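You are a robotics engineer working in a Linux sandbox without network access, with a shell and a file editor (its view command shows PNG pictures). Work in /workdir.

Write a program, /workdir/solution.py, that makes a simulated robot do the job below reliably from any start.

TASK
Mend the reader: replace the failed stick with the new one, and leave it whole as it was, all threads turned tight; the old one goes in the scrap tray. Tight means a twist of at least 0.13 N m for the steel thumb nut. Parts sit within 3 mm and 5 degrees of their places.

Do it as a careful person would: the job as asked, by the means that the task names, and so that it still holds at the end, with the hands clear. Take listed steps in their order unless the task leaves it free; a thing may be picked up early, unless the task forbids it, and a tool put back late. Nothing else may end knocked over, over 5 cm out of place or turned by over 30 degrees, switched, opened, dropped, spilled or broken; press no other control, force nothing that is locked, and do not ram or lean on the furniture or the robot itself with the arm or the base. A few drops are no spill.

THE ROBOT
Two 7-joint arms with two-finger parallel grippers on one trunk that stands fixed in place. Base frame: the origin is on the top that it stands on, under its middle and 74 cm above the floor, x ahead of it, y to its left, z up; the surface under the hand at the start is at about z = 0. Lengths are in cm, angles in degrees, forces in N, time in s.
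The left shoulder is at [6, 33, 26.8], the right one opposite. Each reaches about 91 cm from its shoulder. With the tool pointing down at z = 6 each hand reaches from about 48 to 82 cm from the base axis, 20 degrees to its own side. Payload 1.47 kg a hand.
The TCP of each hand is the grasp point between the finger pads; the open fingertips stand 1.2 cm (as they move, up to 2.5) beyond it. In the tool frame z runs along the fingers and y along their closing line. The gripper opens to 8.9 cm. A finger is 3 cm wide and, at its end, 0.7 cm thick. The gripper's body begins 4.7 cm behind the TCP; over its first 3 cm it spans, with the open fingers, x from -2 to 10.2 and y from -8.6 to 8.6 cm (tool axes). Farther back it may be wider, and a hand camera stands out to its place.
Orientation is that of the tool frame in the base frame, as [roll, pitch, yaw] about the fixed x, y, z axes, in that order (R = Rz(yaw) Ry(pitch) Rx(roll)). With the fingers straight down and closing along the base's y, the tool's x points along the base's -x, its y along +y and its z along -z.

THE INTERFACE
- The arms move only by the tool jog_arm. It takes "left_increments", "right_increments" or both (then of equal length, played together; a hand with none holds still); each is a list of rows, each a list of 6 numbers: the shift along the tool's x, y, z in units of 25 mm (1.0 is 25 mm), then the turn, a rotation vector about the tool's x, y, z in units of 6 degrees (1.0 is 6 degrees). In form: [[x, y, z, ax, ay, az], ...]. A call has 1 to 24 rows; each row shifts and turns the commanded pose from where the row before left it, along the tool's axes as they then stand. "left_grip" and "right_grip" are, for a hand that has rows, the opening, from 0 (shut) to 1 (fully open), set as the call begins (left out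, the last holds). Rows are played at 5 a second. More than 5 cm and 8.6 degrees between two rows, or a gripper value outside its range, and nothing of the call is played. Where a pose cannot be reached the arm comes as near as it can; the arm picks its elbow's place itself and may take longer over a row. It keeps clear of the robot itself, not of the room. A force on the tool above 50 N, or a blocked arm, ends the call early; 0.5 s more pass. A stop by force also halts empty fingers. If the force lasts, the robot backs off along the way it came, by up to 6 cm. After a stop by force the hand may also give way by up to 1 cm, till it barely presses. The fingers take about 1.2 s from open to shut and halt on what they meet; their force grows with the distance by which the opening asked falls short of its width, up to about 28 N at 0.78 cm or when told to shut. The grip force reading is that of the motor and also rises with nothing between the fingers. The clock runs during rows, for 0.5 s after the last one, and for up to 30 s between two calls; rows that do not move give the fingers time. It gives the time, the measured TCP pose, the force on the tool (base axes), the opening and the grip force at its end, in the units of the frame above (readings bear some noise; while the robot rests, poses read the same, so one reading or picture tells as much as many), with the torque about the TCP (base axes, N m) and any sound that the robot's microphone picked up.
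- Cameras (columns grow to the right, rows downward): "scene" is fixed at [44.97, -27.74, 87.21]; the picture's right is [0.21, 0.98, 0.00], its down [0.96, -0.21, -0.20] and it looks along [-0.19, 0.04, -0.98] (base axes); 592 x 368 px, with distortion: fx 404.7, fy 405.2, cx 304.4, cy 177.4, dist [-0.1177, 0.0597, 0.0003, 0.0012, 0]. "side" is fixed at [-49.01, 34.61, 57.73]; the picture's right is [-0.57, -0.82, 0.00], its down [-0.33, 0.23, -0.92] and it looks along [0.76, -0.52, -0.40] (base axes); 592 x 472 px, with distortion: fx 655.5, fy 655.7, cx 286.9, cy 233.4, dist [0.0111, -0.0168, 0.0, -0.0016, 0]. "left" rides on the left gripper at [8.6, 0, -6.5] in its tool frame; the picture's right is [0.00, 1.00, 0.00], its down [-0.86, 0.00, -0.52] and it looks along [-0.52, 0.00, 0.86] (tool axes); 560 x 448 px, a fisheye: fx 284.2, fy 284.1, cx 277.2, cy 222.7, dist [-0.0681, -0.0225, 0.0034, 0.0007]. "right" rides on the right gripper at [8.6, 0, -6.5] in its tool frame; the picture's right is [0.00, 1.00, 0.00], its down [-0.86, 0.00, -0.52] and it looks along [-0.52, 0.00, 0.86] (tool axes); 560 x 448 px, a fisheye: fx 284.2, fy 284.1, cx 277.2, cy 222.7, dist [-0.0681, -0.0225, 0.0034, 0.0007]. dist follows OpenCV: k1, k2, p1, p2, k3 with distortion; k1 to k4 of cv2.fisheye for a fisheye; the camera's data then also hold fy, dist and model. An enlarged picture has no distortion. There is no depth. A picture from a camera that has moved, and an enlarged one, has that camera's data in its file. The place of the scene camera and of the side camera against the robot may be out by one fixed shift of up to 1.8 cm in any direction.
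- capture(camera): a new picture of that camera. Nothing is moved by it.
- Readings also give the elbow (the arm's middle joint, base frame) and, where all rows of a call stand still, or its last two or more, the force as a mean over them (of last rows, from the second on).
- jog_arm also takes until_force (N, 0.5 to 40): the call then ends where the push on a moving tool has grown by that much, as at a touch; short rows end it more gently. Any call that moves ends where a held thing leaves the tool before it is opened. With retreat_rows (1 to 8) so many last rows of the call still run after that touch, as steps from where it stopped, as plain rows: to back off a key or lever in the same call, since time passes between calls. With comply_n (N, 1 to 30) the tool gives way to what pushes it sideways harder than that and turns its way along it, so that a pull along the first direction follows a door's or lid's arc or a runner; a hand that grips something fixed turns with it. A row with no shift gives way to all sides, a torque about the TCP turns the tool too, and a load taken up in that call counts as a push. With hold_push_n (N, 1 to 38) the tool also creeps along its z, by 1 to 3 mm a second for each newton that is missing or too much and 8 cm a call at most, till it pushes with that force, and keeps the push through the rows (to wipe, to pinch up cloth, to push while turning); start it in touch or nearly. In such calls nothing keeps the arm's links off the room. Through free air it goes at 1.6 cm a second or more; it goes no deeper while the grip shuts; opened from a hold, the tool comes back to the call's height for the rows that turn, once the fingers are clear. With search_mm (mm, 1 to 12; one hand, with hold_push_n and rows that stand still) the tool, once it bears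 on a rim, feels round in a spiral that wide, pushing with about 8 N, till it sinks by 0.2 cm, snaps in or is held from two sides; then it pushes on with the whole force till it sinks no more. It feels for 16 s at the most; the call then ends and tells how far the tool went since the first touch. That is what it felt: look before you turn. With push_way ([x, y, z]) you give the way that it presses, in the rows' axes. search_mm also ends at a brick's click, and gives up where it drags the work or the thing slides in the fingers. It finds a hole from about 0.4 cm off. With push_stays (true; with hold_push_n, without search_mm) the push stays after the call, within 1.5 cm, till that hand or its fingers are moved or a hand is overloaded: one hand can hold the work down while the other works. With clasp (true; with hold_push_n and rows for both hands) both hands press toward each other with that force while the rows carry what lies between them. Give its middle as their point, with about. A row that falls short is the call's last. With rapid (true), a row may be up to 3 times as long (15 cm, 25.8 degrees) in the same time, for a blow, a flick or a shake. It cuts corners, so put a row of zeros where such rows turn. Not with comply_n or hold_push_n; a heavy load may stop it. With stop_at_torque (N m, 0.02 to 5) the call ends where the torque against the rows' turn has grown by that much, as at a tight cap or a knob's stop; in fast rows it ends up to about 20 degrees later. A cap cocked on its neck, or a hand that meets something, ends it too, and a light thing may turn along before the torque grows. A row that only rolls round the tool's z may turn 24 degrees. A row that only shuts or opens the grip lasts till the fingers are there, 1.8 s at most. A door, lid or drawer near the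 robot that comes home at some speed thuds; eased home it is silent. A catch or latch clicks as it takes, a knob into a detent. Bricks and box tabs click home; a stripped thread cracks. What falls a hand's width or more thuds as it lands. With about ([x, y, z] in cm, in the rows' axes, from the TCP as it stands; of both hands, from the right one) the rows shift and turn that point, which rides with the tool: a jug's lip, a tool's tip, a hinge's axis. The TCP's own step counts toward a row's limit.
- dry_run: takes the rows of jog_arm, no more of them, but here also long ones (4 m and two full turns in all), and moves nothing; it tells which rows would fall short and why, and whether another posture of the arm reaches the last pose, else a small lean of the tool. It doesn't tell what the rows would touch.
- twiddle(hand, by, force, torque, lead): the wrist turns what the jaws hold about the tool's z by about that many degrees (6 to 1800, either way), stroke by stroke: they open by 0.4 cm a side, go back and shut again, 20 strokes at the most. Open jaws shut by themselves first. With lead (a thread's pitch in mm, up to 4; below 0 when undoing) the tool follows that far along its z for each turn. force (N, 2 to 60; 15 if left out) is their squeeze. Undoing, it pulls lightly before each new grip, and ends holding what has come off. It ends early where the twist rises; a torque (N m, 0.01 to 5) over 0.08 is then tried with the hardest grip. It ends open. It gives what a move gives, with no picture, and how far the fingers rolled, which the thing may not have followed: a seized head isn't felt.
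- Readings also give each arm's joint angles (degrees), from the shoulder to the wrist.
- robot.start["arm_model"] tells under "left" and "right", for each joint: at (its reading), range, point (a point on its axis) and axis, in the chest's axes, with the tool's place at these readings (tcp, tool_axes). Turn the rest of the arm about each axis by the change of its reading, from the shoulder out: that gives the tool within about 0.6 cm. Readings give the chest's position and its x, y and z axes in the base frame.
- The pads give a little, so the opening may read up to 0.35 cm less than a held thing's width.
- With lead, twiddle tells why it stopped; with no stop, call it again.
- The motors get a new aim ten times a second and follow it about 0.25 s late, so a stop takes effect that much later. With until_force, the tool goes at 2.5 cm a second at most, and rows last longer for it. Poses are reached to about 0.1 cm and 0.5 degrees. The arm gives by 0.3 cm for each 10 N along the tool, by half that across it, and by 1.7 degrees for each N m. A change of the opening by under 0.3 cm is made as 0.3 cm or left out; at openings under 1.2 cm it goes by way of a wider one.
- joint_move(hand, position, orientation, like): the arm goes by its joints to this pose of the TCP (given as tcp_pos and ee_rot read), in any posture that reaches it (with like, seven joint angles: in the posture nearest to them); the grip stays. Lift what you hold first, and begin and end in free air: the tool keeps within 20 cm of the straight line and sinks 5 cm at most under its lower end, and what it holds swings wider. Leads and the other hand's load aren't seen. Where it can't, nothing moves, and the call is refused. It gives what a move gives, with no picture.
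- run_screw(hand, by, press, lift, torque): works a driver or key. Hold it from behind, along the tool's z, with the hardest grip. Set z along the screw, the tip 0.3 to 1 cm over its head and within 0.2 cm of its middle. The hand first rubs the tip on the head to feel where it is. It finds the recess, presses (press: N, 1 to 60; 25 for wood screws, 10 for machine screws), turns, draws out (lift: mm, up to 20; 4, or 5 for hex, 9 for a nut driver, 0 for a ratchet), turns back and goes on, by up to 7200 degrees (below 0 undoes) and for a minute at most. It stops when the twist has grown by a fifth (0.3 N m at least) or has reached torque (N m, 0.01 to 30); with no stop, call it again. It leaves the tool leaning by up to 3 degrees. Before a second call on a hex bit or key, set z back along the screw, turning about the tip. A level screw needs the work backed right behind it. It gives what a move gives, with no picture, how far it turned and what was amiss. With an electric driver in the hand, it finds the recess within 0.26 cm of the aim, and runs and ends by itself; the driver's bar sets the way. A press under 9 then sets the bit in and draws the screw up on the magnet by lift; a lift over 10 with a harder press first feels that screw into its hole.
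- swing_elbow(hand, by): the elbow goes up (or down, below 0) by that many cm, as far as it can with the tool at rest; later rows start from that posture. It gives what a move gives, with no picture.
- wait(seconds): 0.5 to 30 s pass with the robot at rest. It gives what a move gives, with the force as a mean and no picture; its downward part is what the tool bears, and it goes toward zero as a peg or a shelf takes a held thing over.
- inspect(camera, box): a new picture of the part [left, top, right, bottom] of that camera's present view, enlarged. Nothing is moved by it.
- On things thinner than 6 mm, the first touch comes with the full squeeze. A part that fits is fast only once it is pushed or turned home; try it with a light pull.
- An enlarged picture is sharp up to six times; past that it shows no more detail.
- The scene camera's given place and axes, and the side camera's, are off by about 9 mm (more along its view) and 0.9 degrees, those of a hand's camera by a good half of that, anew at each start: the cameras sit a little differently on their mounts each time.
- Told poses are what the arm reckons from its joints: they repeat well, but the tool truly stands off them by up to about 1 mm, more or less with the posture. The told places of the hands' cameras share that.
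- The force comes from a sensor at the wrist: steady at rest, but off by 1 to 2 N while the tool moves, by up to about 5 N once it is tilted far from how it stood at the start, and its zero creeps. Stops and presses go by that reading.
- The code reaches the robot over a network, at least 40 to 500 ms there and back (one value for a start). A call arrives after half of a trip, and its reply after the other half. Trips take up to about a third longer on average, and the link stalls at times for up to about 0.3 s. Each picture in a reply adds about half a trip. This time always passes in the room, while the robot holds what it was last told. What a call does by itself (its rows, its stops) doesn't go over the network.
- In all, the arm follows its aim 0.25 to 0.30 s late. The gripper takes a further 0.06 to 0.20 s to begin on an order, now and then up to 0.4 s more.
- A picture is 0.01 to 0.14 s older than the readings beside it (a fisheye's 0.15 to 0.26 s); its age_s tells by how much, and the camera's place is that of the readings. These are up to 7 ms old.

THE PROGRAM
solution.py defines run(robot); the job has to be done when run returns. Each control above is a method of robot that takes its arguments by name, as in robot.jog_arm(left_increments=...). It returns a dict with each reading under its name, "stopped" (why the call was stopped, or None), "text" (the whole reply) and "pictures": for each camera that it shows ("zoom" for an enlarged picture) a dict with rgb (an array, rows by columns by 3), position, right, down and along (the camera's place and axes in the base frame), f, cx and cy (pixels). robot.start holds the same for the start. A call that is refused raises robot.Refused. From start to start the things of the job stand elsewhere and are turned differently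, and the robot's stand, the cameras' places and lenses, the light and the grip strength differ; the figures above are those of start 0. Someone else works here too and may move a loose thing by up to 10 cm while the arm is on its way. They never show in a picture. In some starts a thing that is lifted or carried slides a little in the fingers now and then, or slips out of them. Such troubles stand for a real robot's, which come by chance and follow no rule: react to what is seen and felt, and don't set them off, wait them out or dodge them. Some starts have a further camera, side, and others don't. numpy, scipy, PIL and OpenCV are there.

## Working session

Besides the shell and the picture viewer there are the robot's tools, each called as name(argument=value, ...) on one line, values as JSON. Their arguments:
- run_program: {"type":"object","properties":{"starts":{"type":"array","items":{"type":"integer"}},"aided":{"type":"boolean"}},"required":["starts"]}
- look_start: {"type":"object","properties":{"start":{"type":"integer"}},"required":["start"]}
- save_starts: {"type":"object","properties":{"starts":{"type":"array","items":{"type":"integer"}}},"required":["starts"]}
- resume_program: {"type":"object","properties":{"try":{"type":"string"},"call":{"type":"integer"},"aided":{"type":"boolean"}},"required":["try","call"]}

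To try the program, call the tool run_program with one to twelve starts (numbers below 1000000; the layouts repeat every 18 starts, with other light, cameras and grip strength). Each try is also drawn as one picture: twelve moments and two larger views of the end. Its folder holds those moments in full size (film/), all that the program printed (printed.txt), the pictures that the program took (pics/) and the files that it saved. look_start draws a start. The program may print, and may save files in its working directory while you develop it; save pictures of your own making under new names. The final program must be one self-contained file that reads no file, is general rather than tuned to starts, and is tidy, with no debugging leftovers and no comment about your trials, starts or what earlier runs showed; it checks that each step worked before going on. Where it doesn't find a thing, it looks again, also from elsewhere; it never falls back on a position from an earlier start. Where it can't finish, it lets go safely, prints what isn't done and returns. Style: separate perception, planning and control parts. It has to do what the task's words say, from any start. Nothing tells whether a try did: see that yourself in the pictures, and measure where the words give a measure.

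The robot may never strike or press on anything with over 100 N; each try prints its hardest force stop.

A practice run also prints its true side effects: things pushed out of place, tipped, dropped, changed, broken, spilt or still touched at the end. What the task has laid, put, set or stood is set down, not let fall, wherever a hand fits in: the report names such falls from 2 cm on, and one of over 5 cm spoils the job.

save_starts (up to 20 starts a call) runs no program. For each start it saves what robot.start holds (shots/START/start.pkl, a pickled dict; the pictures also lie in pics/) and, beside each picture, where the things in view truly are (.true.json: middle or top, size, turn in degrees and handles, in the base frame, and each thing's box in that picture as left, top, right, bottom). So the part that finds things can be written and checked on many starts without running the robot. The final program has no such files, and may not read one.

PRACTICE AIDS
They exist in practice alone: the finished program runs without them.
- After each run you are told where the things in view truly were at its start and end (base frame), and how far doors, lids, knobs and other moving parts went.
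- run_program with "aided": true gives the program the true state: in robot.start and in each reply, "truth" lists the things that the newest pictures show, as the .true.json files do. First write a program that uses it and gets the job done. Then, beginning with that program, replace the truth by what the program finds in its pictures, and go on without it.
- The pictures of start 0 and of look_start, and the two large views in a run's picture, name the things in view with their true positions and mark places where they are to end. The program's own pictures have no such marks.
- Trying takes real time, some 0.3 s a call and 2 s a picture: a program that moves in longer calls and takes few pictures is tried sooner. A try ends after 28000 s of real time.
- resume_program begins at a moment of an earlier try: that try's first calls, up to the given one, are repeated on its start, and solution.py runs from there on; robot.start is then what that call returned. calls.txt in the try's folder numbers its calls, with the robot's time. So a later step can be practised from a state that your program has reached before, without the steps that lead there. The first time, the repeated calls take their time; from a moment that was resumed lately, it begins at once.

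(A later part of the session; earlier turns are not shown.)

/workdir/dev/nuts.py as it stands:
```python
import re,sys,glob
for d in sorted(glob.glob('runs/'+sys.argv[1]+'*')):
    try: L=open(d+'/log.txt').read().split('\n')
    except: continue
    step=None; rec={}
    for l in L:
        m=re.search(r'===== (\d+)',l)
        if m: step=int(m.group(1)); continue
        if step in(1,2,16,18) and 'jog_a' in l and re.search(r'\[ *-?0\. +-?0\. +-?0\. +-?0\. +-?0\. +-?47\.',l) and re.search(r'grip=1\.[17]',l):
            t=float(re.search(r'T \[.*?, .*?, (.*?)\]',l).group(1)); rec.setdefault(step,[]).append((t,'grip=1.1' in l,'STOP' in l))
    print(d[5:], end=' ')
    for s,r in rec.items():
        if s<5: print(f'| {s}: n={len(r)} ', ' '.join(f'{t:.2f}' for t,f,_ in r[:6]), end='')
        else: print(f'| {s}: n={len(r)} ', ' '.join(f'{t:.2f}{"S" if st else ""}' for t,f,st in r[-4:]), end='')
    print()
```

run_program(starts=[188,189,190,191,192,193,194,196,197,198,216,231])

```text
start 188: the program ran to its end; ended at 1622 s after 877 calls; force stops 1, the hardest at 50 N; side effects: none; picture: runs/054_start188/film.png
truly, at the start (base frame, cm): reader base middle [19.3, 2.0, 2.0], turned -108.0 degrees; heat sink middle [19.3, 2.0, 3.1], turned -108.0 degrees; fan hood middle [19.3, 2.0, 3.8], turned -108.0 degrees; new stick middle [21.9, -29.2, 0.4], turned 15.0 degrees; steel thumb nut middle [21.7, 9.6, 3.5], turned -108.0 degrees; steel thumb nut middle [16.9, -5.6, 3.5], turned -108.0 degrees; scrap tray top [35.8, -21.1, 0.4], turned -76.0 degrees; side panel middle [43.5, 21.7, 5.8], turned -90.0 degrees; side panel middle [47.1, 21.7, 5.8], turned -90.0 degrees; side panel holder middle [45.0, 21.7, 0.8], turned -90.0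 degrees; red thumb nut middle [33.5, 18.7, 0.6], turned -90.0 degrees; red thumb nut middle [33.5, 13.2, 0.6], turned -90.0 degrees; scrap tray middle [35.8, -21.1, 1.1], turned -76.0 degrees; reader leaflet middle [61.9, -15.9, 13.3], turned -85.0 degrees; red thumb nut middle [33.5, 24.2, 0.6], turned -90.0 degrees; dust filter middle [25.5, 24.1, 4.0], turned -90.0 degrees
truly, at the end (base frame, cm): reader base middle [19.3, 2.2, 2.0], turned -109.0 degrees; heat sink middle [19.2, 2.2, 3.1], turned -109.0 degrees; fan hood middle [19.3, 2.2, 3.8], turned -109.0 degrees; new stick middle [19.2, 1.9, 1.8], turned -19.0 degrees; retaining plug middle [20.6, 6.2, 1.8], turned 175.0 degrees; steel thumb nut middle [21.9, 9.8, 3.5], turned -103.0 degrees; steel thumb nut middle [16.7, -5.4, 3.5], turned 16.0 degrees; failed stick middle [35.9, -21.3, 0.8], turned -165.0 degrees; scrap tray top [35.8, -21.1, 0.4], turned -76.0 degrees
== 0 [0 0s] find the reader, the new stick and the tray
== 1 [77 159s] take the first nut off
== 2 [205 381s] take the second nut off
== 3 [329 592s] take the hood off
== 4 [345 624s] take the heat sink off
== 5 [360 652s] look into the reader
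== 6 [363 655s] pull the plug
== 7 [406 756s] put the plug aside
== 8 [418 785s] draw the old stick from its socket
== 9 [462 869s] put the old stick in the tray
== 10 [481 903s] lay the new stick in
== 11 [500 935s] push the new stick home
== 12 [551 1026s] push the plug in
== 13 [582 1082s] put the heat sink on
== 14 [604 1114s] put the hood on
== 15 [623 1147s] put the first nut on
== 16 [645 1183s] tighten the first nut
== 17 [748 1382s] put the second nut on
== 18 [770 1418s] tighten the second nut
== 19 [872 1603s] check the work
[877 1622s] The reader is mended.
END calls 877 sim 1622 real 2539 cpu 84

start 189: the program ran to its end; ended at 1672 s after 876 calls; force stops 1, the hardest at 50 N; side effects: none; picture: runs/054_start189/film.png
truly, at the start (base frame, cm): reader base middle [22.1, -12.9, 2.0], turned -52.0 degrees; heat sink middle [22.1, -12.9, 3.1], turned -52.0 degrees; fan hood middle [22.1, -12.9, 3.8], turned -52.0 degrees; new stick middle [10.5, -22.9, 0.4], turned -8.0 degrees; steel thumb nut middle [17.1, -6.6, 3.5], turned -52.0 degrees; steel thumb nut middle [27.0, -19.2, 3.5], turned -52.0 degrees; scrap tray top [25.0, -33.3, 0.4], turned -90.0 degrees; reader leaflet middle [47.3, -21.8, 13.3], turned -78.0 degrees; side panel middle [37.1, 16.7, 5.8], turned -90.0 degrees; side panel middle [33.5, 16.7, 5.8], turned -90.0 degrees; side panel holder middle [35.0, 16.7, 0.8], turned -90.0 degrees; scrap tray middle [25.0, -33.3, 1.1], turned -90.0 degrees; red thumb nut middle [23.5, 8.2, 0.6], turned -90.0 degrees; red thumb nut middle [23.5, 13.7, 0.6], turned -90.0 degrees; red thumb nut middle [23.5, 19.2, 0.6], turned -90.0 degrees
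truly, at the end (base frame, cm): reader base middle [22.2, -12.8, 2.0], turned -52.0 degrees; heat sink middle [22.2, -12.8, 3.1], turned -52.0 degrees; fan hood middle [22.2, -12.8, 3.8], turned -52.0 degrees; new stick middle [22.4, -13.1, 1.8], turned 38.0 degrees; steel thumb nut middle [17.2, -6.5, 3.5], turned 36.0 degrees; steel thumb nut middle [27.1, -19.1, 3.5], turned 41.0 degrees; failed stick middle [25.1, -32.9, 0.8], turned 0.0 degrees; scrap tray top [25.0, -33.3, 0.4], turned -90.0 degrees
== 0 [0 0s] find the reader, the new stick and the tray
== 1 [69 157s] take the first nut off
== 2 [195 386s] take the second nut off
== 3 [319 604s] take the hood off
== 4 [335 632s] take the heat sink off
== 5 [350 660s] look into the reader
== 6 [353 663s] pull the plug
== 7 [399 760s] put the plug aside
== 8 [408 775s] draw the old stick from its socket
== 9 [459 873s] put the old stick in the tray
== 10 [480 917s] lay the new stick in
== 11 [503 969s] push the new stick home
== 12 [559 1081s] push the plug in
== 13 [591 1137s] put the heat sink on
== 14 [609 1169s] put the hood on
== 15 [627 1201s] put the first nut on
== 16 [649 1242s] tighten the first nut
== 17 [750 1433s] put the second nut on
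== 18 [769 1462s] tighten the second nut
== 19 [871 1656s] check the work
[876 1672s] The reader is mended.
END calls 876 sim 1672 real 2560 cpu 68

start 190: the program ran to its end; ended at 1727 s after 847 calls; force stops 0; side effects: none; picture: runs/054_start190/film.png
truly, at the start (base frame, cm): reader base middle [21.5, 2.7, 2.0], turned -88.0 degrees; heat sink middle [21.5, 2.7, 3.1], turned -88.0 degrees; fan hood middle [21.5, 2.7, 3.8], turned -88.0 degrees; new stick middle [27.9, -12.6, 0.4], turned 3.0 degrees; steel thumb nut middle [21.2, 10.7, 3.5], turned -88.0 degrees; steel thumb nut middle [21.7, -5.3, 3.5], turned -88.0 degrees; scrap tray top [35.0, -23.3, 0.4], turned -90.0 degrees; side panel middle [43.5, 26.7, 5.8], turned -90.0 degrees; side panel middle [47.1, 26.7, 5.8], turned -90.0 degrees; red thumb nut middle [33.5, 18.2, 0.6], turned -90.0 degrees; side panel holder middle [45.0, 26.7, 0.8], turned -90.0 degrees; red thumb nut middle [33.5, 23.7, 0.6], turned -90.0 degrees; backup cell middle [24.5, 19.2, 2.5], turned -90.0 degrees; red thumb nut middle [33.5, 29.2, 0.6], turned -90.0 degrees; case fan middle [25.5, 25.7, 2.9], turned -90.0 degrees; dust filter middle [25.5, 29.1, 4.0], turned -90.0 degrees
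truly, at the end (base frame, cm): reader base middle [21.5, 2.7, 2.0], turned -88.0 degrees; heat sink middle [21.5, 2.7, 3.1], turned -89.0 degrees; fan hood middle [21.5, 2.8, 3.8], turned -89.0 degrees; new stick middle [21.5, 2.3, 1.8], turned 2.0 degrees; steel thumb nut middle [21.3, 10.7, 3.5], turned -94.0 degrees; steel thumb nut middle [21.7, -5.3, 3.5], turned 31.0 degrees; failed stick middle [34.9, -23.0, 0.8], turned 0.0 degrees; scrap tray top [35.0, -23.3, 0.4], turned -90.0 degrees
== 0 [0 0s] find the reader, the new stick and the tray
== 1 [52 122s] take the first nut off
== 2 [178 372s] take the second nut off
== 3 [303 608s] take the hood off
== 4 [319 641s] take the heat sink off
== 5 [338 674s] look into the reader
== 6 [341 678s] pull the plug
== 7 [376 760s] put the plug aside
== 8 [390 789s] draw the old stick from its socket
== 9 [439 889s] put the old stick in the tray
== 10 [458 925s] lay the new stick in
== 11 [475 955s] push the new stick home
== 12 [522 1054s] push the plug in
== 13 [551 1112s] put the heat sink on
== 14 [569 1146s] put the hood on
== 15 [594 1208s] put the first nut on
== 16 [616 1249s] tighten the first nut
== 17 [720 1458s] put the second nut on
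== 18 [738 1491s] tighten the second nut
== 19 [842 1708s] check the work
[847 1727s] The reader is mended.
END calls 847 sim 1727 real 2543 cpu 68

start 191: the program ran to its end; ended at 1566 s after 855 calls; force stops 0; side effects: none; picture: runs/054_start191/film.png
truly, at the start (base frame, cm): reader base middle [24.2, -6.5, 2.0], turned -87.0 degrees; heat sink middle [24.2, -6.5, 3.1], turned -87.0 degrees; fan hood middle [24.2, -6.5, 3.8], turned -87.0 degrees; new stick middle [11.3, -13.2, 0.4], turned -18.0 degrees; steel thumb nut middle [23.8, 1.5, 3.5], turned -87.0 degrees; steel thumb nut middle [24.6, -14.4, 3.5], turned -87.0 degrees; scrap tray top [35.7, -22.7, 0.4], turned 111.0 degrees; side panel middle [43.5, 21.7, 5.8], turned -90.0 degrees; side panel middle [47.1, 21.7, 5.8], turned -90.0 degrees; red thumb nut middle [33.5, 13.2, 0.6], turned -90.0 degrees; backup cell middle [24.5, 14.2, 2.5], turned -90.0 degrees; red thumb nut middle [33.5, 18.7, 0.6], turned -90.0 degrees; case fan middle [25.5, 20.7, 2.9], turned -90.0 degrees; side panel holder middle [45.0, 21.7, 0.8], turned -90.0 degrees; dust filter middle [25.5, 24.1, 4.0], turned -90.0 degrees; red thumb nut middle [33.5, 24.2, 0.6], turned -90.0 degrees
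truly, at the end (base frame, cm): reader base middle [24.1, -6.5, 2.0], turned -87.0 degrees; heat sink middle [24.2, -6.5, 3.1], turned -87.0 degrees; fan hood middle [24.2, -6.6, 3.8], turned -87.0 degrees; new stick middle [24.2, -6.8, 1.8], turned 3.0 degrees; steel thumb nut middle [23.7, 1.5, 3.5], turned -83.0 degrees; steel thumb nut middle [24.6, -14.5, 3.5], turned 3.0 degrees; failed stick middle [36.0, -22.6, 0.8], turned -159.0 degrees; scrap tray top [35.7, -22.7, 0.4], turned 111.0 degrees
== 0 [0 0s] find the reader, the new stick and the tray
== 1 [62 131s] take the first nut off
== 2 [188 351s] take the second nut off
== 3 [312 559s] take the hood off
== 4 [328 589s] take the heat sink off
== 5 [344 618s] look into the reader
== 6 [347 621s] pull the plug
== 7 [390 715s] put the plug aside
== 8 [404 742s] draw the old stick from its socket
== 9 [445 812s] put the old stick in the tray
== 10 [464 845s] lay the new stick in
== 11 [488 895s] push the new stick home
== 12 [534 987s] push the plug in
== 13 [567 1048s] put the heat sink on
== 14 [585 1078s] put the hood on
== 15 [603 1109s] put the first nut on
== 16 [622 1137s] tighten the first nut
== 17 [726 1330s] put the second nut on
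== 18 [748 1366s] tighten the second nut
== 19 [850 1551s] check the work
[855 1566s] The reader is mended.
END calls 855 sim 1566 real 2414 cpu 69

start 192: the program ran to its end; ended at 1672 s after 976 calls; force stops 0; side effects: none; picture: runs/054_start192/film.png
truly, at the start (base frame, cm): reader base middle [32.8, -4.5, 2.0], turned -50.0 degrees; heat sink middle [32.8, -4.5, 3.1], turned -50.0 degrees; fan hood middle [32.8, -4.5, 3.8], turned -50.0 degrees; new stick middle [18.9, -10.0, 0.4], turned 26.0 degrees; steel thumb nut middle [27.7, 1.7, 3.5], turned -50.0 degrees; steel thumb nut middle [38.0, -10.6, 3.5], turned -50.0 degrees; failed stick middle [33.0, -4.7, 1.8], turned 40.0 degrees; scrap tray top [35.0, -23.3, 0.4], turned -90.0 degrees; side panel middle [43.5, 26.7, 5.8], turned -90.0 degrees; reader leaflet middle [57.7, -14.8, 13.3], turned -96.0 degrees; side panel middle [47.1, 26.7, 5.8], turned -90.0 degrees; red thumb nut middle [33.5, 18.2, 0.6], turned -90.0 degrees; scrap tray middle [35.0, -23.3, 1.1], turned -90.0 degrees; backup cell middle [24.5, 19.2, 2.5], turned -90.0 degrees; red thumb nut middle [33.5, 23.7, 0.6], turned -90.0 degrees; case fan middle [25.5, 25.7, 2.9], turned -90.0 degrees
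truly, at the end (base frame, cm): reader base middle [32.6, -4.2, 2.0], turned -50.0 degrees; heat sink middle [32.6, -4.3, 3.1], turned -50.0 degrees; fan hood middle [32.7, -4.2, 3.8], turned -50.0 degrees; new stick middle [32.8, -4.5, 1.8], turned 40.0 degrees; retaining plug middle [29.9, -1.0, 1.8], turned -168.0 degrees; steel thumb nut middle [27.5, 1.9, 3.5], turned 96.0 degrees; steel thumb nut middle [37.7, -10.4, 3.5], turned 41.0 degrees; failed stick middle [35.0, -23.6, 0.8], turned 0.0 degrees; scrap tray top [35.0, -23.3, 0.4], turned -90.0 degrees
== 0 [0 0s] find the reader, the new stick and the tray
== 1 [52 105s] take the first nut off
== 2 [178 316s] take the second nut off
== 3 [302 513s] take the hood off
== 4 [318 543s] take the heat sink off
== 5 [334 572s] look into the reader
== 6 [337 575s] pull the plug
== 7 [373 652s] put the plug aside
== 8 [527 896s] draw the old stick from its socket
== 9 [570 970s] put the old stick in the tray
== 10 [588 996s] lay the new stick in
== 11 [606 1024s] push the new stick home
== 12 [654 1111s] push the plug in
== 13 [683 1159s] put the heat sink on
== 14 [701 1190s] put the hood on
== 15 [719 1222s] put the first nut on
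== 16 [737 1250s] tighten the first nut
== 17 [841 1433s] put the second nut on
== 18 [860 1461s] tighten the second nut
== 19 [964 1639s] check the work
[976 1672s] The reader is mended.
END calls 976 sim 1672 real 2644 cpu 67

start 193: the program ran to its end; ended at 1706 s after 912 calls; force stops 0; side effects: none; picture: runs/054_start193/film.png
truly, at the start (base frame, cm): reader base middle [25.6, -4.8, 2.0], turned -78.0 degrees; heat sink middle [25.6, -4.8, 3.1], turned -78.0 degrees; fan hood middle [25.6, -4.8, 3.8], turned -78.0 degrees; new stick middle [15.1, -23.6, 0.4], turned 29.0 degrees; steel thumb nut middle [24.0, 3.0, 3.5], turned -78.0 degrees; steel thumb nut middle [27.2, -12.6, 3.5], turned -78.0 degrees; scrap tray top [32.2, -21.7, 0.4], turned 10.0 degrees; side panel middle [42.1, 16.7, 5.8], turned -90.0 degrees; side panel middle [38.5, 16.7, 5.8], turned -90.0 degrees; side panel holder middle [40.0, 16.7, 0.8], turned -90.0 degrees; red thumb nut middle [28.5, 8.2, 0.6], turned -90.0 degrees; red thumb nut middle [28.5, 13.7, 0.6], turned -90.0 degrees; reader leaflet middle [56.1, -21.5, 13.3], turned -88.0 degrees; red thumb nut middle [28.5, 19.2, 0.6], turned -90.0 degrees; scrap tray middle [32.2, -21.7, 1.1], turned 10.0 degrees; backup cell middle [19.5, 9.2, 2.5], turned -90.0 degrees
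truly, at the end (base frame, cm): reader base middle [25.7, -4.6, 2.0], turned -79.0 degrees; heat sink middle [25.7, -4.6, 3.1], turned -79.0 degrees; fan hood middle [25.8, -4.7, 3.8], turned -79.0 degrees; new stick middle [25.7, -4.9, 1.8], turned 11.0 degrees; retaining plug middle [24.8, -0.5, 1.8], turned 11.0 degrees; steel thumb nut middle [24.1, 3.2, 3.5], turned -16.0 degrees; steel thumb nut middle [27.2, -12.5, 3.5], turned 68.0 degrees; failed stick middle [32.3, -21.8, 0.8], turned 100.0 degrees; scrap tray top [32.2, -21.7, 0.4], turned 10.0 degrees
== 0 [0 0s] find the reader, the new stick and the tray
== 1 [62 127s] take the first nut off
== 2 [188 338s] take the second nut off
== 3 [312 536s] take the hood off
== 4 [328 567s] take the heat sink off
== 5 [344 597s] look into the reader
== 6 [347 601s] pull the plug
== 7 [383 688s] put the plug aside
== 8 [393 703s] draw the old stick from its socket
== 9 [439 791s] put the old stick in the tray
== 10 [460 831s] lay the new stick in
[495 928s] Trouble: no hand reaches there; trying another way.
[505 967s] Trouble: no hand reaches there; trying another way.
== 11 [550 1076s] push the new stick home
== 12 [597 1164s] push the plug in
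== 13 [626 1213s] put the heat sink on
== 14 [644 1242s] put the hood on
== 15 [662 1274s] put the first nut on
== 16 [680 1301s] tighten the first nut
== 17 [782 1480s] put the second nut on
== 18 [805 1517s] tighten the second nut
== 19 [907 1692s] check the work
[912 1706s] The reader is mended.
END calls 912 sim 1706 real 2531 cpu 98

start 194: the program ran to its end; ended at 1489 s after 847 calls; force stops 0; side effects: none; picture: runs/054_start194/film.png
truly, at the start (base frame, cm): reader base middle [30.4, 2.1, 2.0], turned -106.0 degrees; heat sink middle [30.4, 2.1, 3.1], turned -106.0 degrees; fan hood middle [30.4, 2.1, 3.8], turned -106.0 degrees; new stick middle [20.7, -17.0, 0.4], turned 33.0 degrees; steel thumb nut middle [32.7, 9.8, 3.5], turned -106.0 degrees; steel thumb nut middle [28.2, -5.5, 3.5], turned -106.0 degrees; scrap tray top [30.0, -23.3, 0.4], turned -90.0 degrees; scrap tray middle [30.0, -23.3, 1.1], turned -90.0 degrees; side panel middle [38.5, 26.7, 5.8], turned -90.0 degrees; reader leaflet middle [59.1, -7.6, 13.3], turned -85.0 degrees; side panel middle [42.1, 26.7, 5.8], turned -90.0 degrees; red thumb nut middle [28.5, 18.2, 0.6], turned -90.0 degrees; red thumb nut middle [28.5, 23.7, 0.6], turned -90.0 degrees; side panel holder middle [40.0, 26.7, 0.8], turned -90.0 degrees; backup cell middle [19.5, 19.2, 2.5], turned -90.0 degrees; case fan middle [20.5, 25.7, 2.9], turned -90.0 degrees
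truly, at the end (base frame, cm): reader base middle [30.4, 1.9, 2.0], turned -107.0 degrees; heat sink middle [30.4, 1.8, 3.1], turned -107.0 degrees; fan hood middle [30.5, 1.8, 3.8], turned -107.0 degrees; new stick middle [30.3, 1.6, 1.8], turned -17.0 degrees; steel thumb nut middle [32.8, 9.5, 3.5], turned 42.0 degrees; steel thumb nut middle [28.1, -5.8, 3.5], turned -12.0 degrees; failed stick middle [30.0, -23.5, 0.8], turned 180.0 degrees; scrap tray top [30.0, -23.3, 0.4], turned -90.0 degrees
== 0 [0 0s] find the reader, the new stick and the tray
== 1 [52 104s] take the first nut off
== 2 [178 316s] take the second nut off
== 3 [302 518s] take the hood off
== 4 [318 547s] take the heat sink off
== 5 [334 575s] look into the reader
== 6 [337 578s] pull the plug
== 7 [376 656s] put the plug aside
== 8 [386 674s] draw the old stick from its socket
== 9 [436 767s] put the old stick in the tray
== 10 [455 799s] lay the new stick in
== 11 [473 828s] push the new stick home
== 12 [519 914s] push the plug in
== 13 [550 964s] put the heat sink on
== 14 [568 995s] put the hood on
== 15 [590 1030s] put the first nut on
== 16 [613 1064s] tighten the first nut
== 17 [717 1250s] put the second nut on
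== 18 [741 1301s] tighten the second nut
== 19 [842 1474s] check the work
[847 1489s] The reader is mended.
END calls 847 sim 1489 real 2284 cpu 69

start 196: the program ran to its end; ended at 1517 s after 844 calls; force stops 0; side effects: none; picture: runs/054_start196/film.png
truly, at the start (base frame, cm): reader base middle [32.4, -2.9, 2.0], turned -121.0 degrees; heat sink middle [32.4, -2.9, 3.1], turned -121.0 degrees; fan hood middle [32.4, -2.9, 3.8], turned -121.0 degrees; new stick middle [16.4, -21.3, 0.4], turned 38.0 degrees; steel thumb nut middle [36.6, 3.9, 3.5], turned -121.0 degrees; steel thumb nut middle [28.3, -9.7, 3.5], turned -121.0 degrees; scrap tray top [30.0, -23.3, 0.4], turned -90.0 degrees; side panel middle [42.1, 26.7, 5.8], turned -90.0 degrees; side panel middle [38.5, 26.7, 5.8], turned -90.0 degrees; side panel holder middle [40.0, 26.7, 0.8], turned -90.0 degrees; reader leaflet middle [57.1, -14.8, 13.3], turned -84.0 degrees; scrap tray middle [30.0, -23.3, 1.1], turned -90.0 degrees; red thumb nut middle [28.5, 18.2, 0.6], turned -90.0 degrees; red thumb nut middle [28.5, 23.7, 0.6], turned -90.0 degrees; red thumb nut middle [28.5, 29.2, 0.6], turned -90.0 degrees; backup cell middle [19.5, 19.2, 2.5], turned -90.0 degrees
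truly, at the end (base frame, cm): reader base middle [32.4, -3.0, 2.0], turned -121.0 degrees; heat sink middle [32.4, -2.9, 3.1], turned -122.0 degrees; fan hood middle [32.4, -2.9, 3.8], turned -122.0 degrees; new stick middle [32.2, -3.2, 1.8], turned -31.0 degrees; steel thumb nut middle [36.5, 3.9, 3.5], turned -58.0 degrees; steel thumb nut middle [28.2, -9.8, 3.5], turned -56.0 degrees; failed stick middle [30.0, -22.9, 0.8], turned 0.0 degrees; scrap tray top [30.0, -23.3, 0.4], turned -90.0 degrees
== 0 [0 0s] find the reader, the new stick and the tray
== 1 [52 104s] take the first nut off
== 2 [178 320s] take the second nut off
== 3 [303 526s] take the hood off
== 4 [320 556s] take the heat sink off
== 5 [336 584s] look into the reader
== 6 [339 588s] pull the plug
== 7 [374 659s] put the plug aside
== 8 [383 674s] draw the old stick from its socket
== 9 [428 756s] put the old stick in the tray
== 10 [446 784s] lay the new stick in
== 11 [465 819s] push the new stick home
== 12 [509 906s] push the plug in
== 13 [542 979s] put the heat sink on
[551 994s] Trouble: the heat sink slipped out of the fingers; looking for it.
== 14 [578 1043s] put the hood on
== 15 [596 1072s] put the first nut on
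== 16 [618 1108s] tighten the first nut
== 17 [720 1295s] put the second nut on
== 18 [738 1323s] tighten the second nut
== 19 [839 1504s] check the work
[844 1518s] The reader is mended.
END calls 844 sim 1518 real 2342 cpu 74

start 197: the program ran to its end; ended at 1584 s after 857 calls; force stops 0; side effects: none; picture: runs/054_start197/film.png
truly, at the start (base frame, cm): reader base middle [36.8, -5.4, 2.0], turned -69.0 degrees; heat sink middle [36.8, -5.4, 3.1], turned -69.0 degrees; fan hood middle [36.8, -5.4, 3.8], turned -69.0 degrees; new stick middle [22.9, -25.4, 0.4], turned 39.0 degrees; steel thumb nut middle [34.0, 2.1, 3.5], turned -69.0 degrees; steel thumb nut middle [39.6, -12.9, 3.5], turned -69.0 degrees; failed stick middle [36.9, -5.7, 1.8], turned 21.0 degrees; scrap tray top [19.3, -7.9, 0.4], turned 111.0 degrees; reader leaflet middle [60.9, -17.9, 13.3], turned -81.0 degrees; side panel middle [43.5, 21.7, 5.8], turned -90.0 degrees; side panel middle [47.1, 21.7, 5.8], turned -90.0 degrees; red thumb nut middle [33.5, 13.2, 0.6], turned -90.0 degrees; backup cell middle [24.5, 14.2, 2.5], turned -90.0 degrees; red thumb nut middle [33.5, 18.7, 0.6], turned -90.0 degrees; case fan middle [25.5, 20.7, 2.9], turned -90.0 degrees; dust filter middle [25.5, 24.1, 4.0], turned -90.0 degrees
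truly, at the end (base frame, cm): reader base middle [36.7, -5.5, 2.0], turned -69.0 degrees; heat sink middle [36.8, -5.5, 3.1], turned -69.0 degrees; fan hood middle [36.7, -5.5, 3.8], turned -69.0 degrees; new stick middle [36.8, -5.8, 1.8], turned 21.0 degrees; retaining plug middle [35.2, -1.5, 1.8], turned 113.0 degrees; steel thumb nut middle [33.9, 2.0, 3.5], turned -26.0 degrees; steel thumb nut middle [39.5, -12.9, 3.5], turned 7.0 degrees; failed stick middle [19.3, -7.5, 0.8], turned -159.0 degrees; scrap tray top [19.3, -7.9, 0.4], turned 111.0 degrees
== 0 [0 0s] find the reader, the new stick and the tray
== 1 [54 111s] take the first nut off
== 2 [180 330s] take the second nut off
== 3 [304 544s] take the hood off
== 4 [321 582s] take the heat sink off
== 5 [337 612s] look into the reader
== 6 [340 616s] pull the plug
== 7 [378 698s] put the plug aside
== 8 [396 727s] draw the old stick from its socket
== 9 [445 814s] put the old stick in the tray
== 10 [464 848s] lay the new stick in
== 11 [494 915s] push the new stick home
== 12 [541 1008s] push the plug in
== 13 [569 1058s] put the heat sink on
== 14 [587 1090s] put the hood on
== 15 [610 1144s] put the first nut on
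== 16 [628 1172s] tighten the first nut
== 17 [732 1358s] put the second nut on
== 18 [750 1386s] tighten the second nut
== 19 [852 1570s] check the work
[857 1584s] The reader is mended.
END calls 857 sim 1584 real 2323 cpu 69

start 198: the program ran to its end; ended at 1624 s after 875 calls; force stops 0; side effects: none; picture: runs/054_start198/film.png
truly, at the start (base frame, cm): reader base middle [30.0, -15.5, 2.0], turned -44.0 degrees; heat sink middle [30.0, -15.5, 3.1], turned -44.0 degrees; fan hood middle [30.0, -15.5, 3.8], turned -44.0 degrees; new stick middle [17.2, -32.2, 0.4], turned 3.0 degrees; retaining plug middle [26.9, -12.6, 1.8], turned -44.0 degrees; steel thumb nut middle [24.2, -10.0, 3.5], turned -44.0 degrees; steel thumb nut middle [35.8, -21.1, 3.5], turned -44.0 degrees; failed stick middle [30.2, -15.8, 1.8], turned 46.0 degrees; scrap tray top [31.2, -35.6, 0.4], turned 91.0 degrees; reader leaflet middle [58.5, -18.2, 13.3], turned -76.0 degrees; side panel middle [47.1, 16.7, 5.8], turned -90.0 degrees; side panel middle [43.5, 16.7, 5.8], turned -90.0 degrees; red thumb nut middle [33.5, 8.2, 0.6], turned -90.0 degrees; side panel holder middle [45.0, 16.7, 0.8], turned -90.0 degrees; red thumb nut middle [33.5, 13.7, 0.6], turned -90.0 degrees; backup cell middle [24.5, 9.2, 2.5], turned -90.0 degrees
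truly, at the end (base frame, cm): reader base middle [29.9, -15.5, 2.0], turned -44.0 degrees; heat sink middle [29.9, -15.5, 3.1], turned -43.0 degrees; fan hood middle [29.9, -15.6, 3.8], turned -44.0 degrees; new stick middle [30.1, -15.7, 1.8], turned 46.0 degrees; retaining plug middle [26.9, -12.6, 1.8], turned -44.0 degrees; steel thumb nut middle [24.1, -9.9, 3.5], turned 47.0 degrees; steel thumb nut middle [35.7, -21.0, 3.5], turned -132.0 degrees; failed stick middle [31.2, -35.6, 0.8], turned -179.0 degrees; scrap tray top [31.2, -35.6, 0.4], turned 91.0 degrees
== 0 [0 0s] find the reader, the new stick and the tray
== 1 [52 106s] take the first nut off
== 2 [183 342s] take the second nut off
== 3 [307 545s] take the hood off
== 4 [323 576s] take the heat sink off
== 5 [338 602s] look into the reader
== 6 [341 606s] pull the plug
== 7 [381 694s] put the plug aside
== 8 [390 707s] draw the old stick from its socket
== 9 [437 794s] put the old stick in the tray
== 10 [456 827s] lay the new stick in
[456 827s] Trouble: no hand reaches there; trying another way.
[456 827s] Trouble: no hand reaches there; trying another way.
[466 857s] Trouble: no hand reaches there; trying another way.
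[466 857s] Trouble: no hand reaches there; trying another way.
== 11 [516 985s] push the new stick home
== 12 [558 1069s] push the plug in
== 13 [587 1114s] put the heat sink on
== 14 [605 1145s] put the hood on
== 15 [623 1174s] put the first nut on
== 16 [641 1203s] tighten the first nut
== 17 [743 1376s] put the second nut on
== 18 [766 1418s] tighten the second nut
== 19 [870 1608s] check the work
[875 1624s] The reader is mended.
END calls 875 sim 1624 real 2389 cpu 88

start 216: the program ran to its end; ended at 1922 s after 942 calls; force stops 0; side effects: none; picture: runs/054_start216/film.png
truly, at the start (base frame, cm): reader base middle [30.0, -15.5, 2.0], turned -44.0 degrees; heat sink middle [30.0, -15.5, 3.1], turned -44.0 degrees; fan hood middle [30.0, -15.5, 3.8], turned -44.0 degrees; new stick middle [17.3, -32.2, 0.4], turned 3.0 degrees; steel thumb nut middle [24.2, -10.0, 3.5], turned -44.0 degrees; steel thumb nut middle [35.8, -21.0, 3.5], turned -44.0 degrees; failed stick middle [30.2, -15.8, 1.8], turned 46.0 degrees; scrap tray top [31.2, -35.6, 0.4], turned 91.0 degrees; scrap tray middle [31.2, -35.6, 1.1], turned 91.0 degrees; reader leaflet middle [58.5, -18.2, 13.3], turned -76.0 degrees; side panel middle [43.5, 16.7, 5.8], turned -90.0 degrees; red thumb nut middle [33.5, 8.2, 0.6], turned -90.0 degrees; side panel middle [47.1, 16.7, 5.8], turned -90.0 degrees; backup cell middle [24.5, 9.2, 2.5], turned -90.0 degrees; red thumb nut middle [33.5, 13.7, 0.6], turned -90.0 degrees; case fan middle [25.5, 15.7, 2.9], turned -90.0 degrees
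truly, at the end (base frame, cm): reader base middle [30.1, -15.4, 2.0], turned -44.0 degrees; heat sink middle [30.0, -15.4, 3.1], turned -43.0 degrees; fan hood middle [30.1, -15.4, 3.8], turned -44.0 degrees; new stick middle [30.3, -15.7, 1.8], turned 46.0 degrees; retaining plug middle [27.0, -12.5, 1.8], turned 106.0 degrees; steel thumb nut middle [24.3, -9.9, 3.5], turned 45.0 degrees; steel thumb nut middle [35.8, -21.0, 3.5], turned -131.0 degrees; failed stick middle [31.2, -35.2, 0.8], turned -179.0 degrees; scrap tray top [31.2, -35.6, 0.4], turned 91.0 degrees
== 0 [0 0s] find the reader, the new stick and the tray
== 1 [54 117s] take the first nut off
== 2 [180 357s] take the second nut off
== 3 [311 606s] take the hood off
== 4 [327 638s] take the heat sink off
== 5 [343 669s] look into the reader
== 6 [346 672s] pull the plug
== 7 [393 782s] put the plug aside
== 8 [403 803s] draw the old stick from its socket
== 9 [448 886s] put the old stick in the tray
== 10 [467 924s] lay the new stick in
[467 924s] Trouble: no hand reaches there; trying another way.
[467 924s] Trouble: no hand reaches there; trying another way.
[479 960s] Trouble: no hand reaches there; trying another way.
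[479 960s] Trouble: no hand reaches there; trying another way.
[489 998s] Trouble: no hand reaches there; trying another way.
[489 998s] Trouble: no hand reaches there; trying another way.
[535 1127s] Trouble: the new stick slipped out of the fingers; looking for it.
== 11 [576 1210s] push the new stick home
== 12 [628 1309s] push the plug in
== 13 [655 1356s] put the heat sink on
== 14 [673 1390s] put the hood on
== 15 [692 1432s] put the first nut on
== 16 [710 1467s] tighten the first nut
== 17 [813 1666s] put the second nut on
== 18 [831 1696s] tighten the second nut
== 19 [935 1904s] check the work
[942 1922s] The reader is mended.
END calls 942 sim 1922 real 2778 cpu 109

start 231: the program ran to its end; ended at 1749 s after 883 calls; force stops 0; side effects: none; picture: runs/054_start231/film.png
truly, at the start (base frame, cm): reader base middle [25.6, -34.8, 2.0], turned -134.0 degrees; heat sink middle [25.6, -34.8, 3.1], turned -134.0 degrees; fan hood middle [25.6, -34.8, 3.8], turned -134.0 degrees; new stick middle [33.8, -61.1, 0.4], turned 8.0 degrees; steel thumb nut middle [31.1, -29.0, 3.5], turned -134.0 degrees; steel thumb nut middle [20.1, -40.6, 3.5], turned -134.0 degrees; scrap tray top [17.9, -53.9, 0.4], turned 96.0 degrees; side panel middle [47.1, -8.3, 5.8], turned -90.0 degrees; side panel middle [43.5, -8.3, 5.8], turned -90.0 degrees; side panel holder middle [45.0, -8.3, 0.8], turned -90.0 degrees; scrap tray middle [17.9, -53.9, 1.1], turned 96.0 degrees; red thumb nut middle [33.5, -0.3, 0.6], turned -90.0 degrees; red thumb nut middle [33.5, -5.8, 0.6], turned -90.0 degrees; controller card middle [25.5, 0.9, 4.3], turned -90.0 degrees; dust filter middle [25.5, -5.9, 4.0], turned -90.0 degrees; red thumb nut middle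 [33.5, -11.3, 0.6], turned -90.0 degrees
truly, at the end (base frame, cm): reader base middle [25.8, -35.0, 2.0], turned -133.0 degrees; heat sink middle [25.9, -35.0, 3.1], turned -133.0 degrees; fan hood middle [25.9, -34.9, 3.8], turned -134.0 degrees; new stick middle [25.6, -35.2, 1.8], turned -43.0 degrees; steel thumb nut middle [31.3, -29.2, 3.5], turned 155.0 degrees; steel thumb nut middle [20.3, -40.8, 3.5], turned -74.0 degrees; failed stick middle [18.1, -54.5, 0.8], turned -175.0 degrees; scrap tray top [17.9, -53.9, 0.4], turned 96.0 degrees
== 0 [0 0s] find the reader, the new stick and the tray
== 1 [51 111s] take the first nut off
== 2 [179 352s] take the second nut off
== 3 [305 584s] take the hood off
== 4 [321 616s] take the heat sink off
== 5 [341 667s] look into the reader
== 6 [350 696s] pull the plug
== 7 [386 771s] put the plug aside
== 8 [395 785s] draw the old stick from its socket
== 9 [443 884s] put the old stick in the tray
== 10 [471 942s] lay the new stick in
== 11 [491 981s] push the new stick home
== 12 [536 1068s] push the plug in
== 13 [570 1127s] put the heat sink on
== 14 [589 1166s] put the hood on
== 15 [620 1235s] put the first nut on
== 16 [645 1286s] tighten the first nut
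== 17 [749 1483s] put the second nut on
== 18 [774 1534s] tighten the second nut
== 19 [878 1733s] check the work
[883 1749s] The reader is mended.
END calls 883 sim 1749 real 2528 cpu 71
```

```bash
cd /workdir && ls runs | tail -14 && python3 dev/nuts.py 054 2>&1 | tail -30 && cat dev/lg.sh dev/ev.sh
```

```text
053_start195
053_start213
054_start188
054_start189
054_start190
054_start191
054_start192
054_start193
054_start194
054_start196
054_start197
054_start198
054_start216
054_start231
054_start188 | 1: n=48  0.00 0.00 0.03 -0.01 0.03 -0.02| 2: n=48  0.02 -0.01 0.00 0.04 -0.01 -0.01| 16: n=48  0.05 0.19 -0.13S -0.16S| 18: n=47  0.05 0.02 -0.06S -0.16S
054_start189 | 1: n=48  -0.02 -0.02 0.01 0.02 0.02 -0.02| 2: n=48  0.00 -0.01 0.01 0.00 0.01 -0.03| 16: n=47  -0.01 -0.01 -0.18S -0.19S| 18: n=47  -0.05 -0.04 -0.11S -0.19S
054_start190 | 1: n=48  -0.02 0.01 0.01 0.02 0.03 -0.02| 2: n=48  -0.03 -0.02 0.02 -0.02 -0.02 0.02| 16: n=48  -0.01 0.15 -0.14S -0.15S| 18: n=48  0.00 0.16 -0.18S -0.18S
054_start191 | 1: n=48  0.01 -0.01 0.01 -0.03 0.01 -0.04| 2: n=48  -0.03 -0.03 0.02 -0.01 0.01 0.01| 16: n=48  0.02 0.18 -0.15S -0.16S| 18: n=47  0.01 0.02 -0.12S -0.17S
054_start192 | 1: n=48  0.03 0.01 0.03 -0.02 0.01 0.02| 2: n=48  0.03 0.00 0.03 0.02 0.01 0.03| 16: n=48  0.02 0.09 -0.08S -0.18S| 18: n=48  -0.01 0.07 -0.13S -0.18S
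054_start193 | 1: n=48  0.02 0.01 0.03 -0.02 0.02 -0.02| 2: n=48  -0.01 0.01 0.02 -0.02 0.03 0.03| 16: n=47  0.01 0.03 -0.04S -0.16S| 18: n=47  -0.01 0.02 -0.14S -0.19S
054_start194 | 1: n=48  -0.01 0.00 -0.02 0.03 0.02 0.01| 2: n=48  0.03 0.04 0.03 0.04 0.03 0.03| 16: n=48  0.00 0.03 -0.10S -0.14S| 18: n=47  0.05 0.03 0.02S -0.14S
054_start196 | 1: n=48  0.01 -0.02 0.02 0.02 0.01 -0.01| 2: n=48  0.00 0.00 0.02 0.01 0.00 0.02| 16: n=47  -0.03 0.01 -0.09S -0.20S| 18: n=47  -0.02 0.00 -0.16S -0.19S
054_start197 | 1: n=48  0.03 -0.01 -0.01 0.00 0.03 0.02| 2: n=48  -0.01 -0.01 0.02 0.02 0.02 -0.02| 16: n=48  0.03 0.11 -0.11S -0.08S| 18: n=47  -0.01 0.03 -0.09S -0.08S
054_start198 | 1: n=48  0.01 0.02 0.01 0.03 0.02 0.01| 2: n=48  -0.01 -0.01 0.03 0.03 0.03 -0.02| 16: n=47  -0.01 0.02 -0.07S -0.17S| 18: n=48  -0.01 0.07 -0.16S -0.19S
054_start216 | 1: n=48  -0.02 -0.01 0.02 0.02 -0.01 -0.03| 2: n=48  0.01 -0.01 0.00 0.02 0.02 -0.02| 16: n=48  0.02 0.16 -0.17S -0.16S| 18: n=48  -0.01 0.22 -0.15S -0.17S
054_start231 | 1: n=48  0.00 0.04 0.01 0.04 0.01 -0.01| 2: n=48  0.03 0.02 0.03 0.03 0.04 0.04| 16: n=48  -0.02 0.02 -0.08S -0.14S| 18: n=48  0.03 0.08 -0.16S -0.14S
#!/bin/bash
# lg.sh RUN [FROM TO]  compact log
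f=$(ls -d /workdir/runs/$1*|head -1)/log.txt
awk -v a=${2:-0} -v b=${3:-99999} '($1+0>=a && $1+0<=b && $2+0>0) || (b==99999 && $2+0==0 && NR>3)' $f | sed -e 's/np.int64//g; s/array//g; s/  */ /g; s/\[ /[/g; s/ \]/]/g; s/jog_a //; s/stopped in row/row/; s/: the force on the tool changed by as much as was asked.*/ touch/; s/ cpu 0\.[0-9]//; s/-0\.\([] ]\)/0\1/g; s/0\.\([] ]\)/0\1/g' | cut -c1-230
#!/bin/bash
# ev.sh RUN [FROM TO] events only
/workdir/dev/lg.sh "$@" | grep -v -E '^ ?[0-9]+ [0-9.]+ ([lr] [0-9]+ \[|wait|ROUTE|APPROACH|CHOOSE_VISIT|COME_DOWN True|CLOSE_ON True|LOCATE True|CONFIRM True|MOVE_PART True|JOIN_IN True|TRAVEL True)' 
```

```bash
cd /workdir && for s in 188 189; do echo "--- $s"; grep -n -i "force on the tool\|above 50\|stopped=.*force\|50 N" runs/054_start$s/log.txt | head -5; done; ls runs/054_start188 | head -20
```

```text
--- 188
337: 201  377.3   jog_a l 14 [ 0.02 -0.01  1.29 -0.01  0.03  0.03] force=3.5 -> [21.65, -14.96, 2.86] [-180.0, 0.9, -107.6] F [0.4, -0.1, 0.3] T [0.02, 0.07, 0.01] w 2.16   STOP stopped in row 7 (left hand): the force on the tool changed by as much as was asked; the commanded pose now li
482: 325  588.1   jog_a l 14 [ 0.03  0.01  1.28 -0.06 -0.   -0.01] force=3.5 -> [15.74, -15.03, 2.84] [-179.8, 1.0, -167.8] F [0.6, -0.1, 0.7] T [-0.02, 0.1, 0.02] w 2.16   STOP stopped in row 7 (left hand): the force on the tool changed by as much as was asked; the commanded pose now li
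512: 341  620.0   jog_a l 14 [-0.    0.    1.29  0.02 -0.04  0.02] force=3.5 -> [42.7, -1.32, 3.5] [179.9, 0.2, -92.8] F [0.4, -0.1, 0.6] T [0.05, 0.1, 0.02] w 4.81   STOP stopped in row 9 (left hand): the force on the tool changed by as much as was asked; the commanded pose now li
541: 356  647.8   jog_a l 14 [ 0.01 -0.    1.28 -0.03 -0.08 -0.02] force=3.5 -> [30.76, -1.26, 2.53] [179.9, 0.4, -107.9] F [0.6, 0.0, -0.8] T [-0.01, 0.09, 0.03] w 4.4   STOP stopped in row 6 (left hand): the force on the tool changed by as much as was asked; the commanded pose now li
611: 378  710.2   jog_a r 9 [ 0.65  0.02  0.85 -0.01 -0.05  0.04] force=4 -> [18.48, -0.8, 5.09] [-179.9, 35.9, -72.7] F [0.7, 1.1, 0.7] T [-0.16, 0.08, 0.08] w 0.0   STOP stopped in row 7 (right hand): the force on the tool changed by as much as was asked; the commanded pose now l
--- 189
316: 191  381.9   jog_a l 14 [ 0.02  0.01  1.29 -0.07  0.04 -0.09] force=3.5 -> [33.58, -23.98, 2.84] [179.7, 1.1, -171.9] F [0.0, 0.3, 0.0] T [-0.01, 0.03, -0.01] w 2.2   STOP stopped in row 8 (left hand): the force on the tool changed by as much as was asked; the commanded pose now li
461: 315  599.6   jog_a l 14 [0.02 0.   1.3  0.03 0.   0.05] force=3.5 -> [14.16, 0.01, 2.83] [179.9, 1.0, -51.9] F [0.1, -0.6, 0.5] T [0.08, 0.0, -0.01] w 2.2   STOP stopped in row 7 (left hand): the force on the tool changed by as much as was asked; the commanded pose now li
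491: 331  627.9   jog_a l 14 [ 0.01 -0.    1.29  0.01 -0.03  0.08] force=3.5 -> [11.0, -13.32, 3.32] [-180.0, 0.4, -36.7] F [-0.4, -0.2, 0.3] T [0.08, -0.02, -0.02] w 4.79   STOP stopped in row 8 (left hand): the force on the tool changed by as much as was asked; the commanded pose now li
520: 346  655.5   jog_a l 15 [ 0.01 -0.01  1.3   0.03 -0.04  0.08] force=3.5 -> [24.54, 1.66, 2.58] [179.8, 0.2, -36.8] F [0.0, -0.1, -0.4] T [-0.04, -0.06, 0.0] w 4.37   STOP stopped in row 9 (left hand): the force on the tool changed by as much as was asked; the commanded pose now li
596: 372  716.6   jog_a r 9 [ 0.63  0.02  0.89 -0.04  0.03 -0.02] force=4 -> [24.07, -15.27, 5.08] [-179.9, 36.1, -52.0] F [-0.1, 0.1, -0.6] T [0.08, 0.05, -0.02] w 0.0   STOP stopped in row 7 (right hand): the force on the tool changed by as much as was asked; the commanded pose now l
calls.txt
film
film.png
floor.png
log.txt
o_0008.jpg
o_0014.jpg
o_0032.jpg
o_0047.jpg
o_0049.jpg
o_0051.jpg
o_0052.jpg
o_0053.jpg
o_0058.jpg
o_0059.jpg
o_0060.jpg
o_0063.jpg
o_0064.jpg
o_0065.jpg
o_0068.jpg
```

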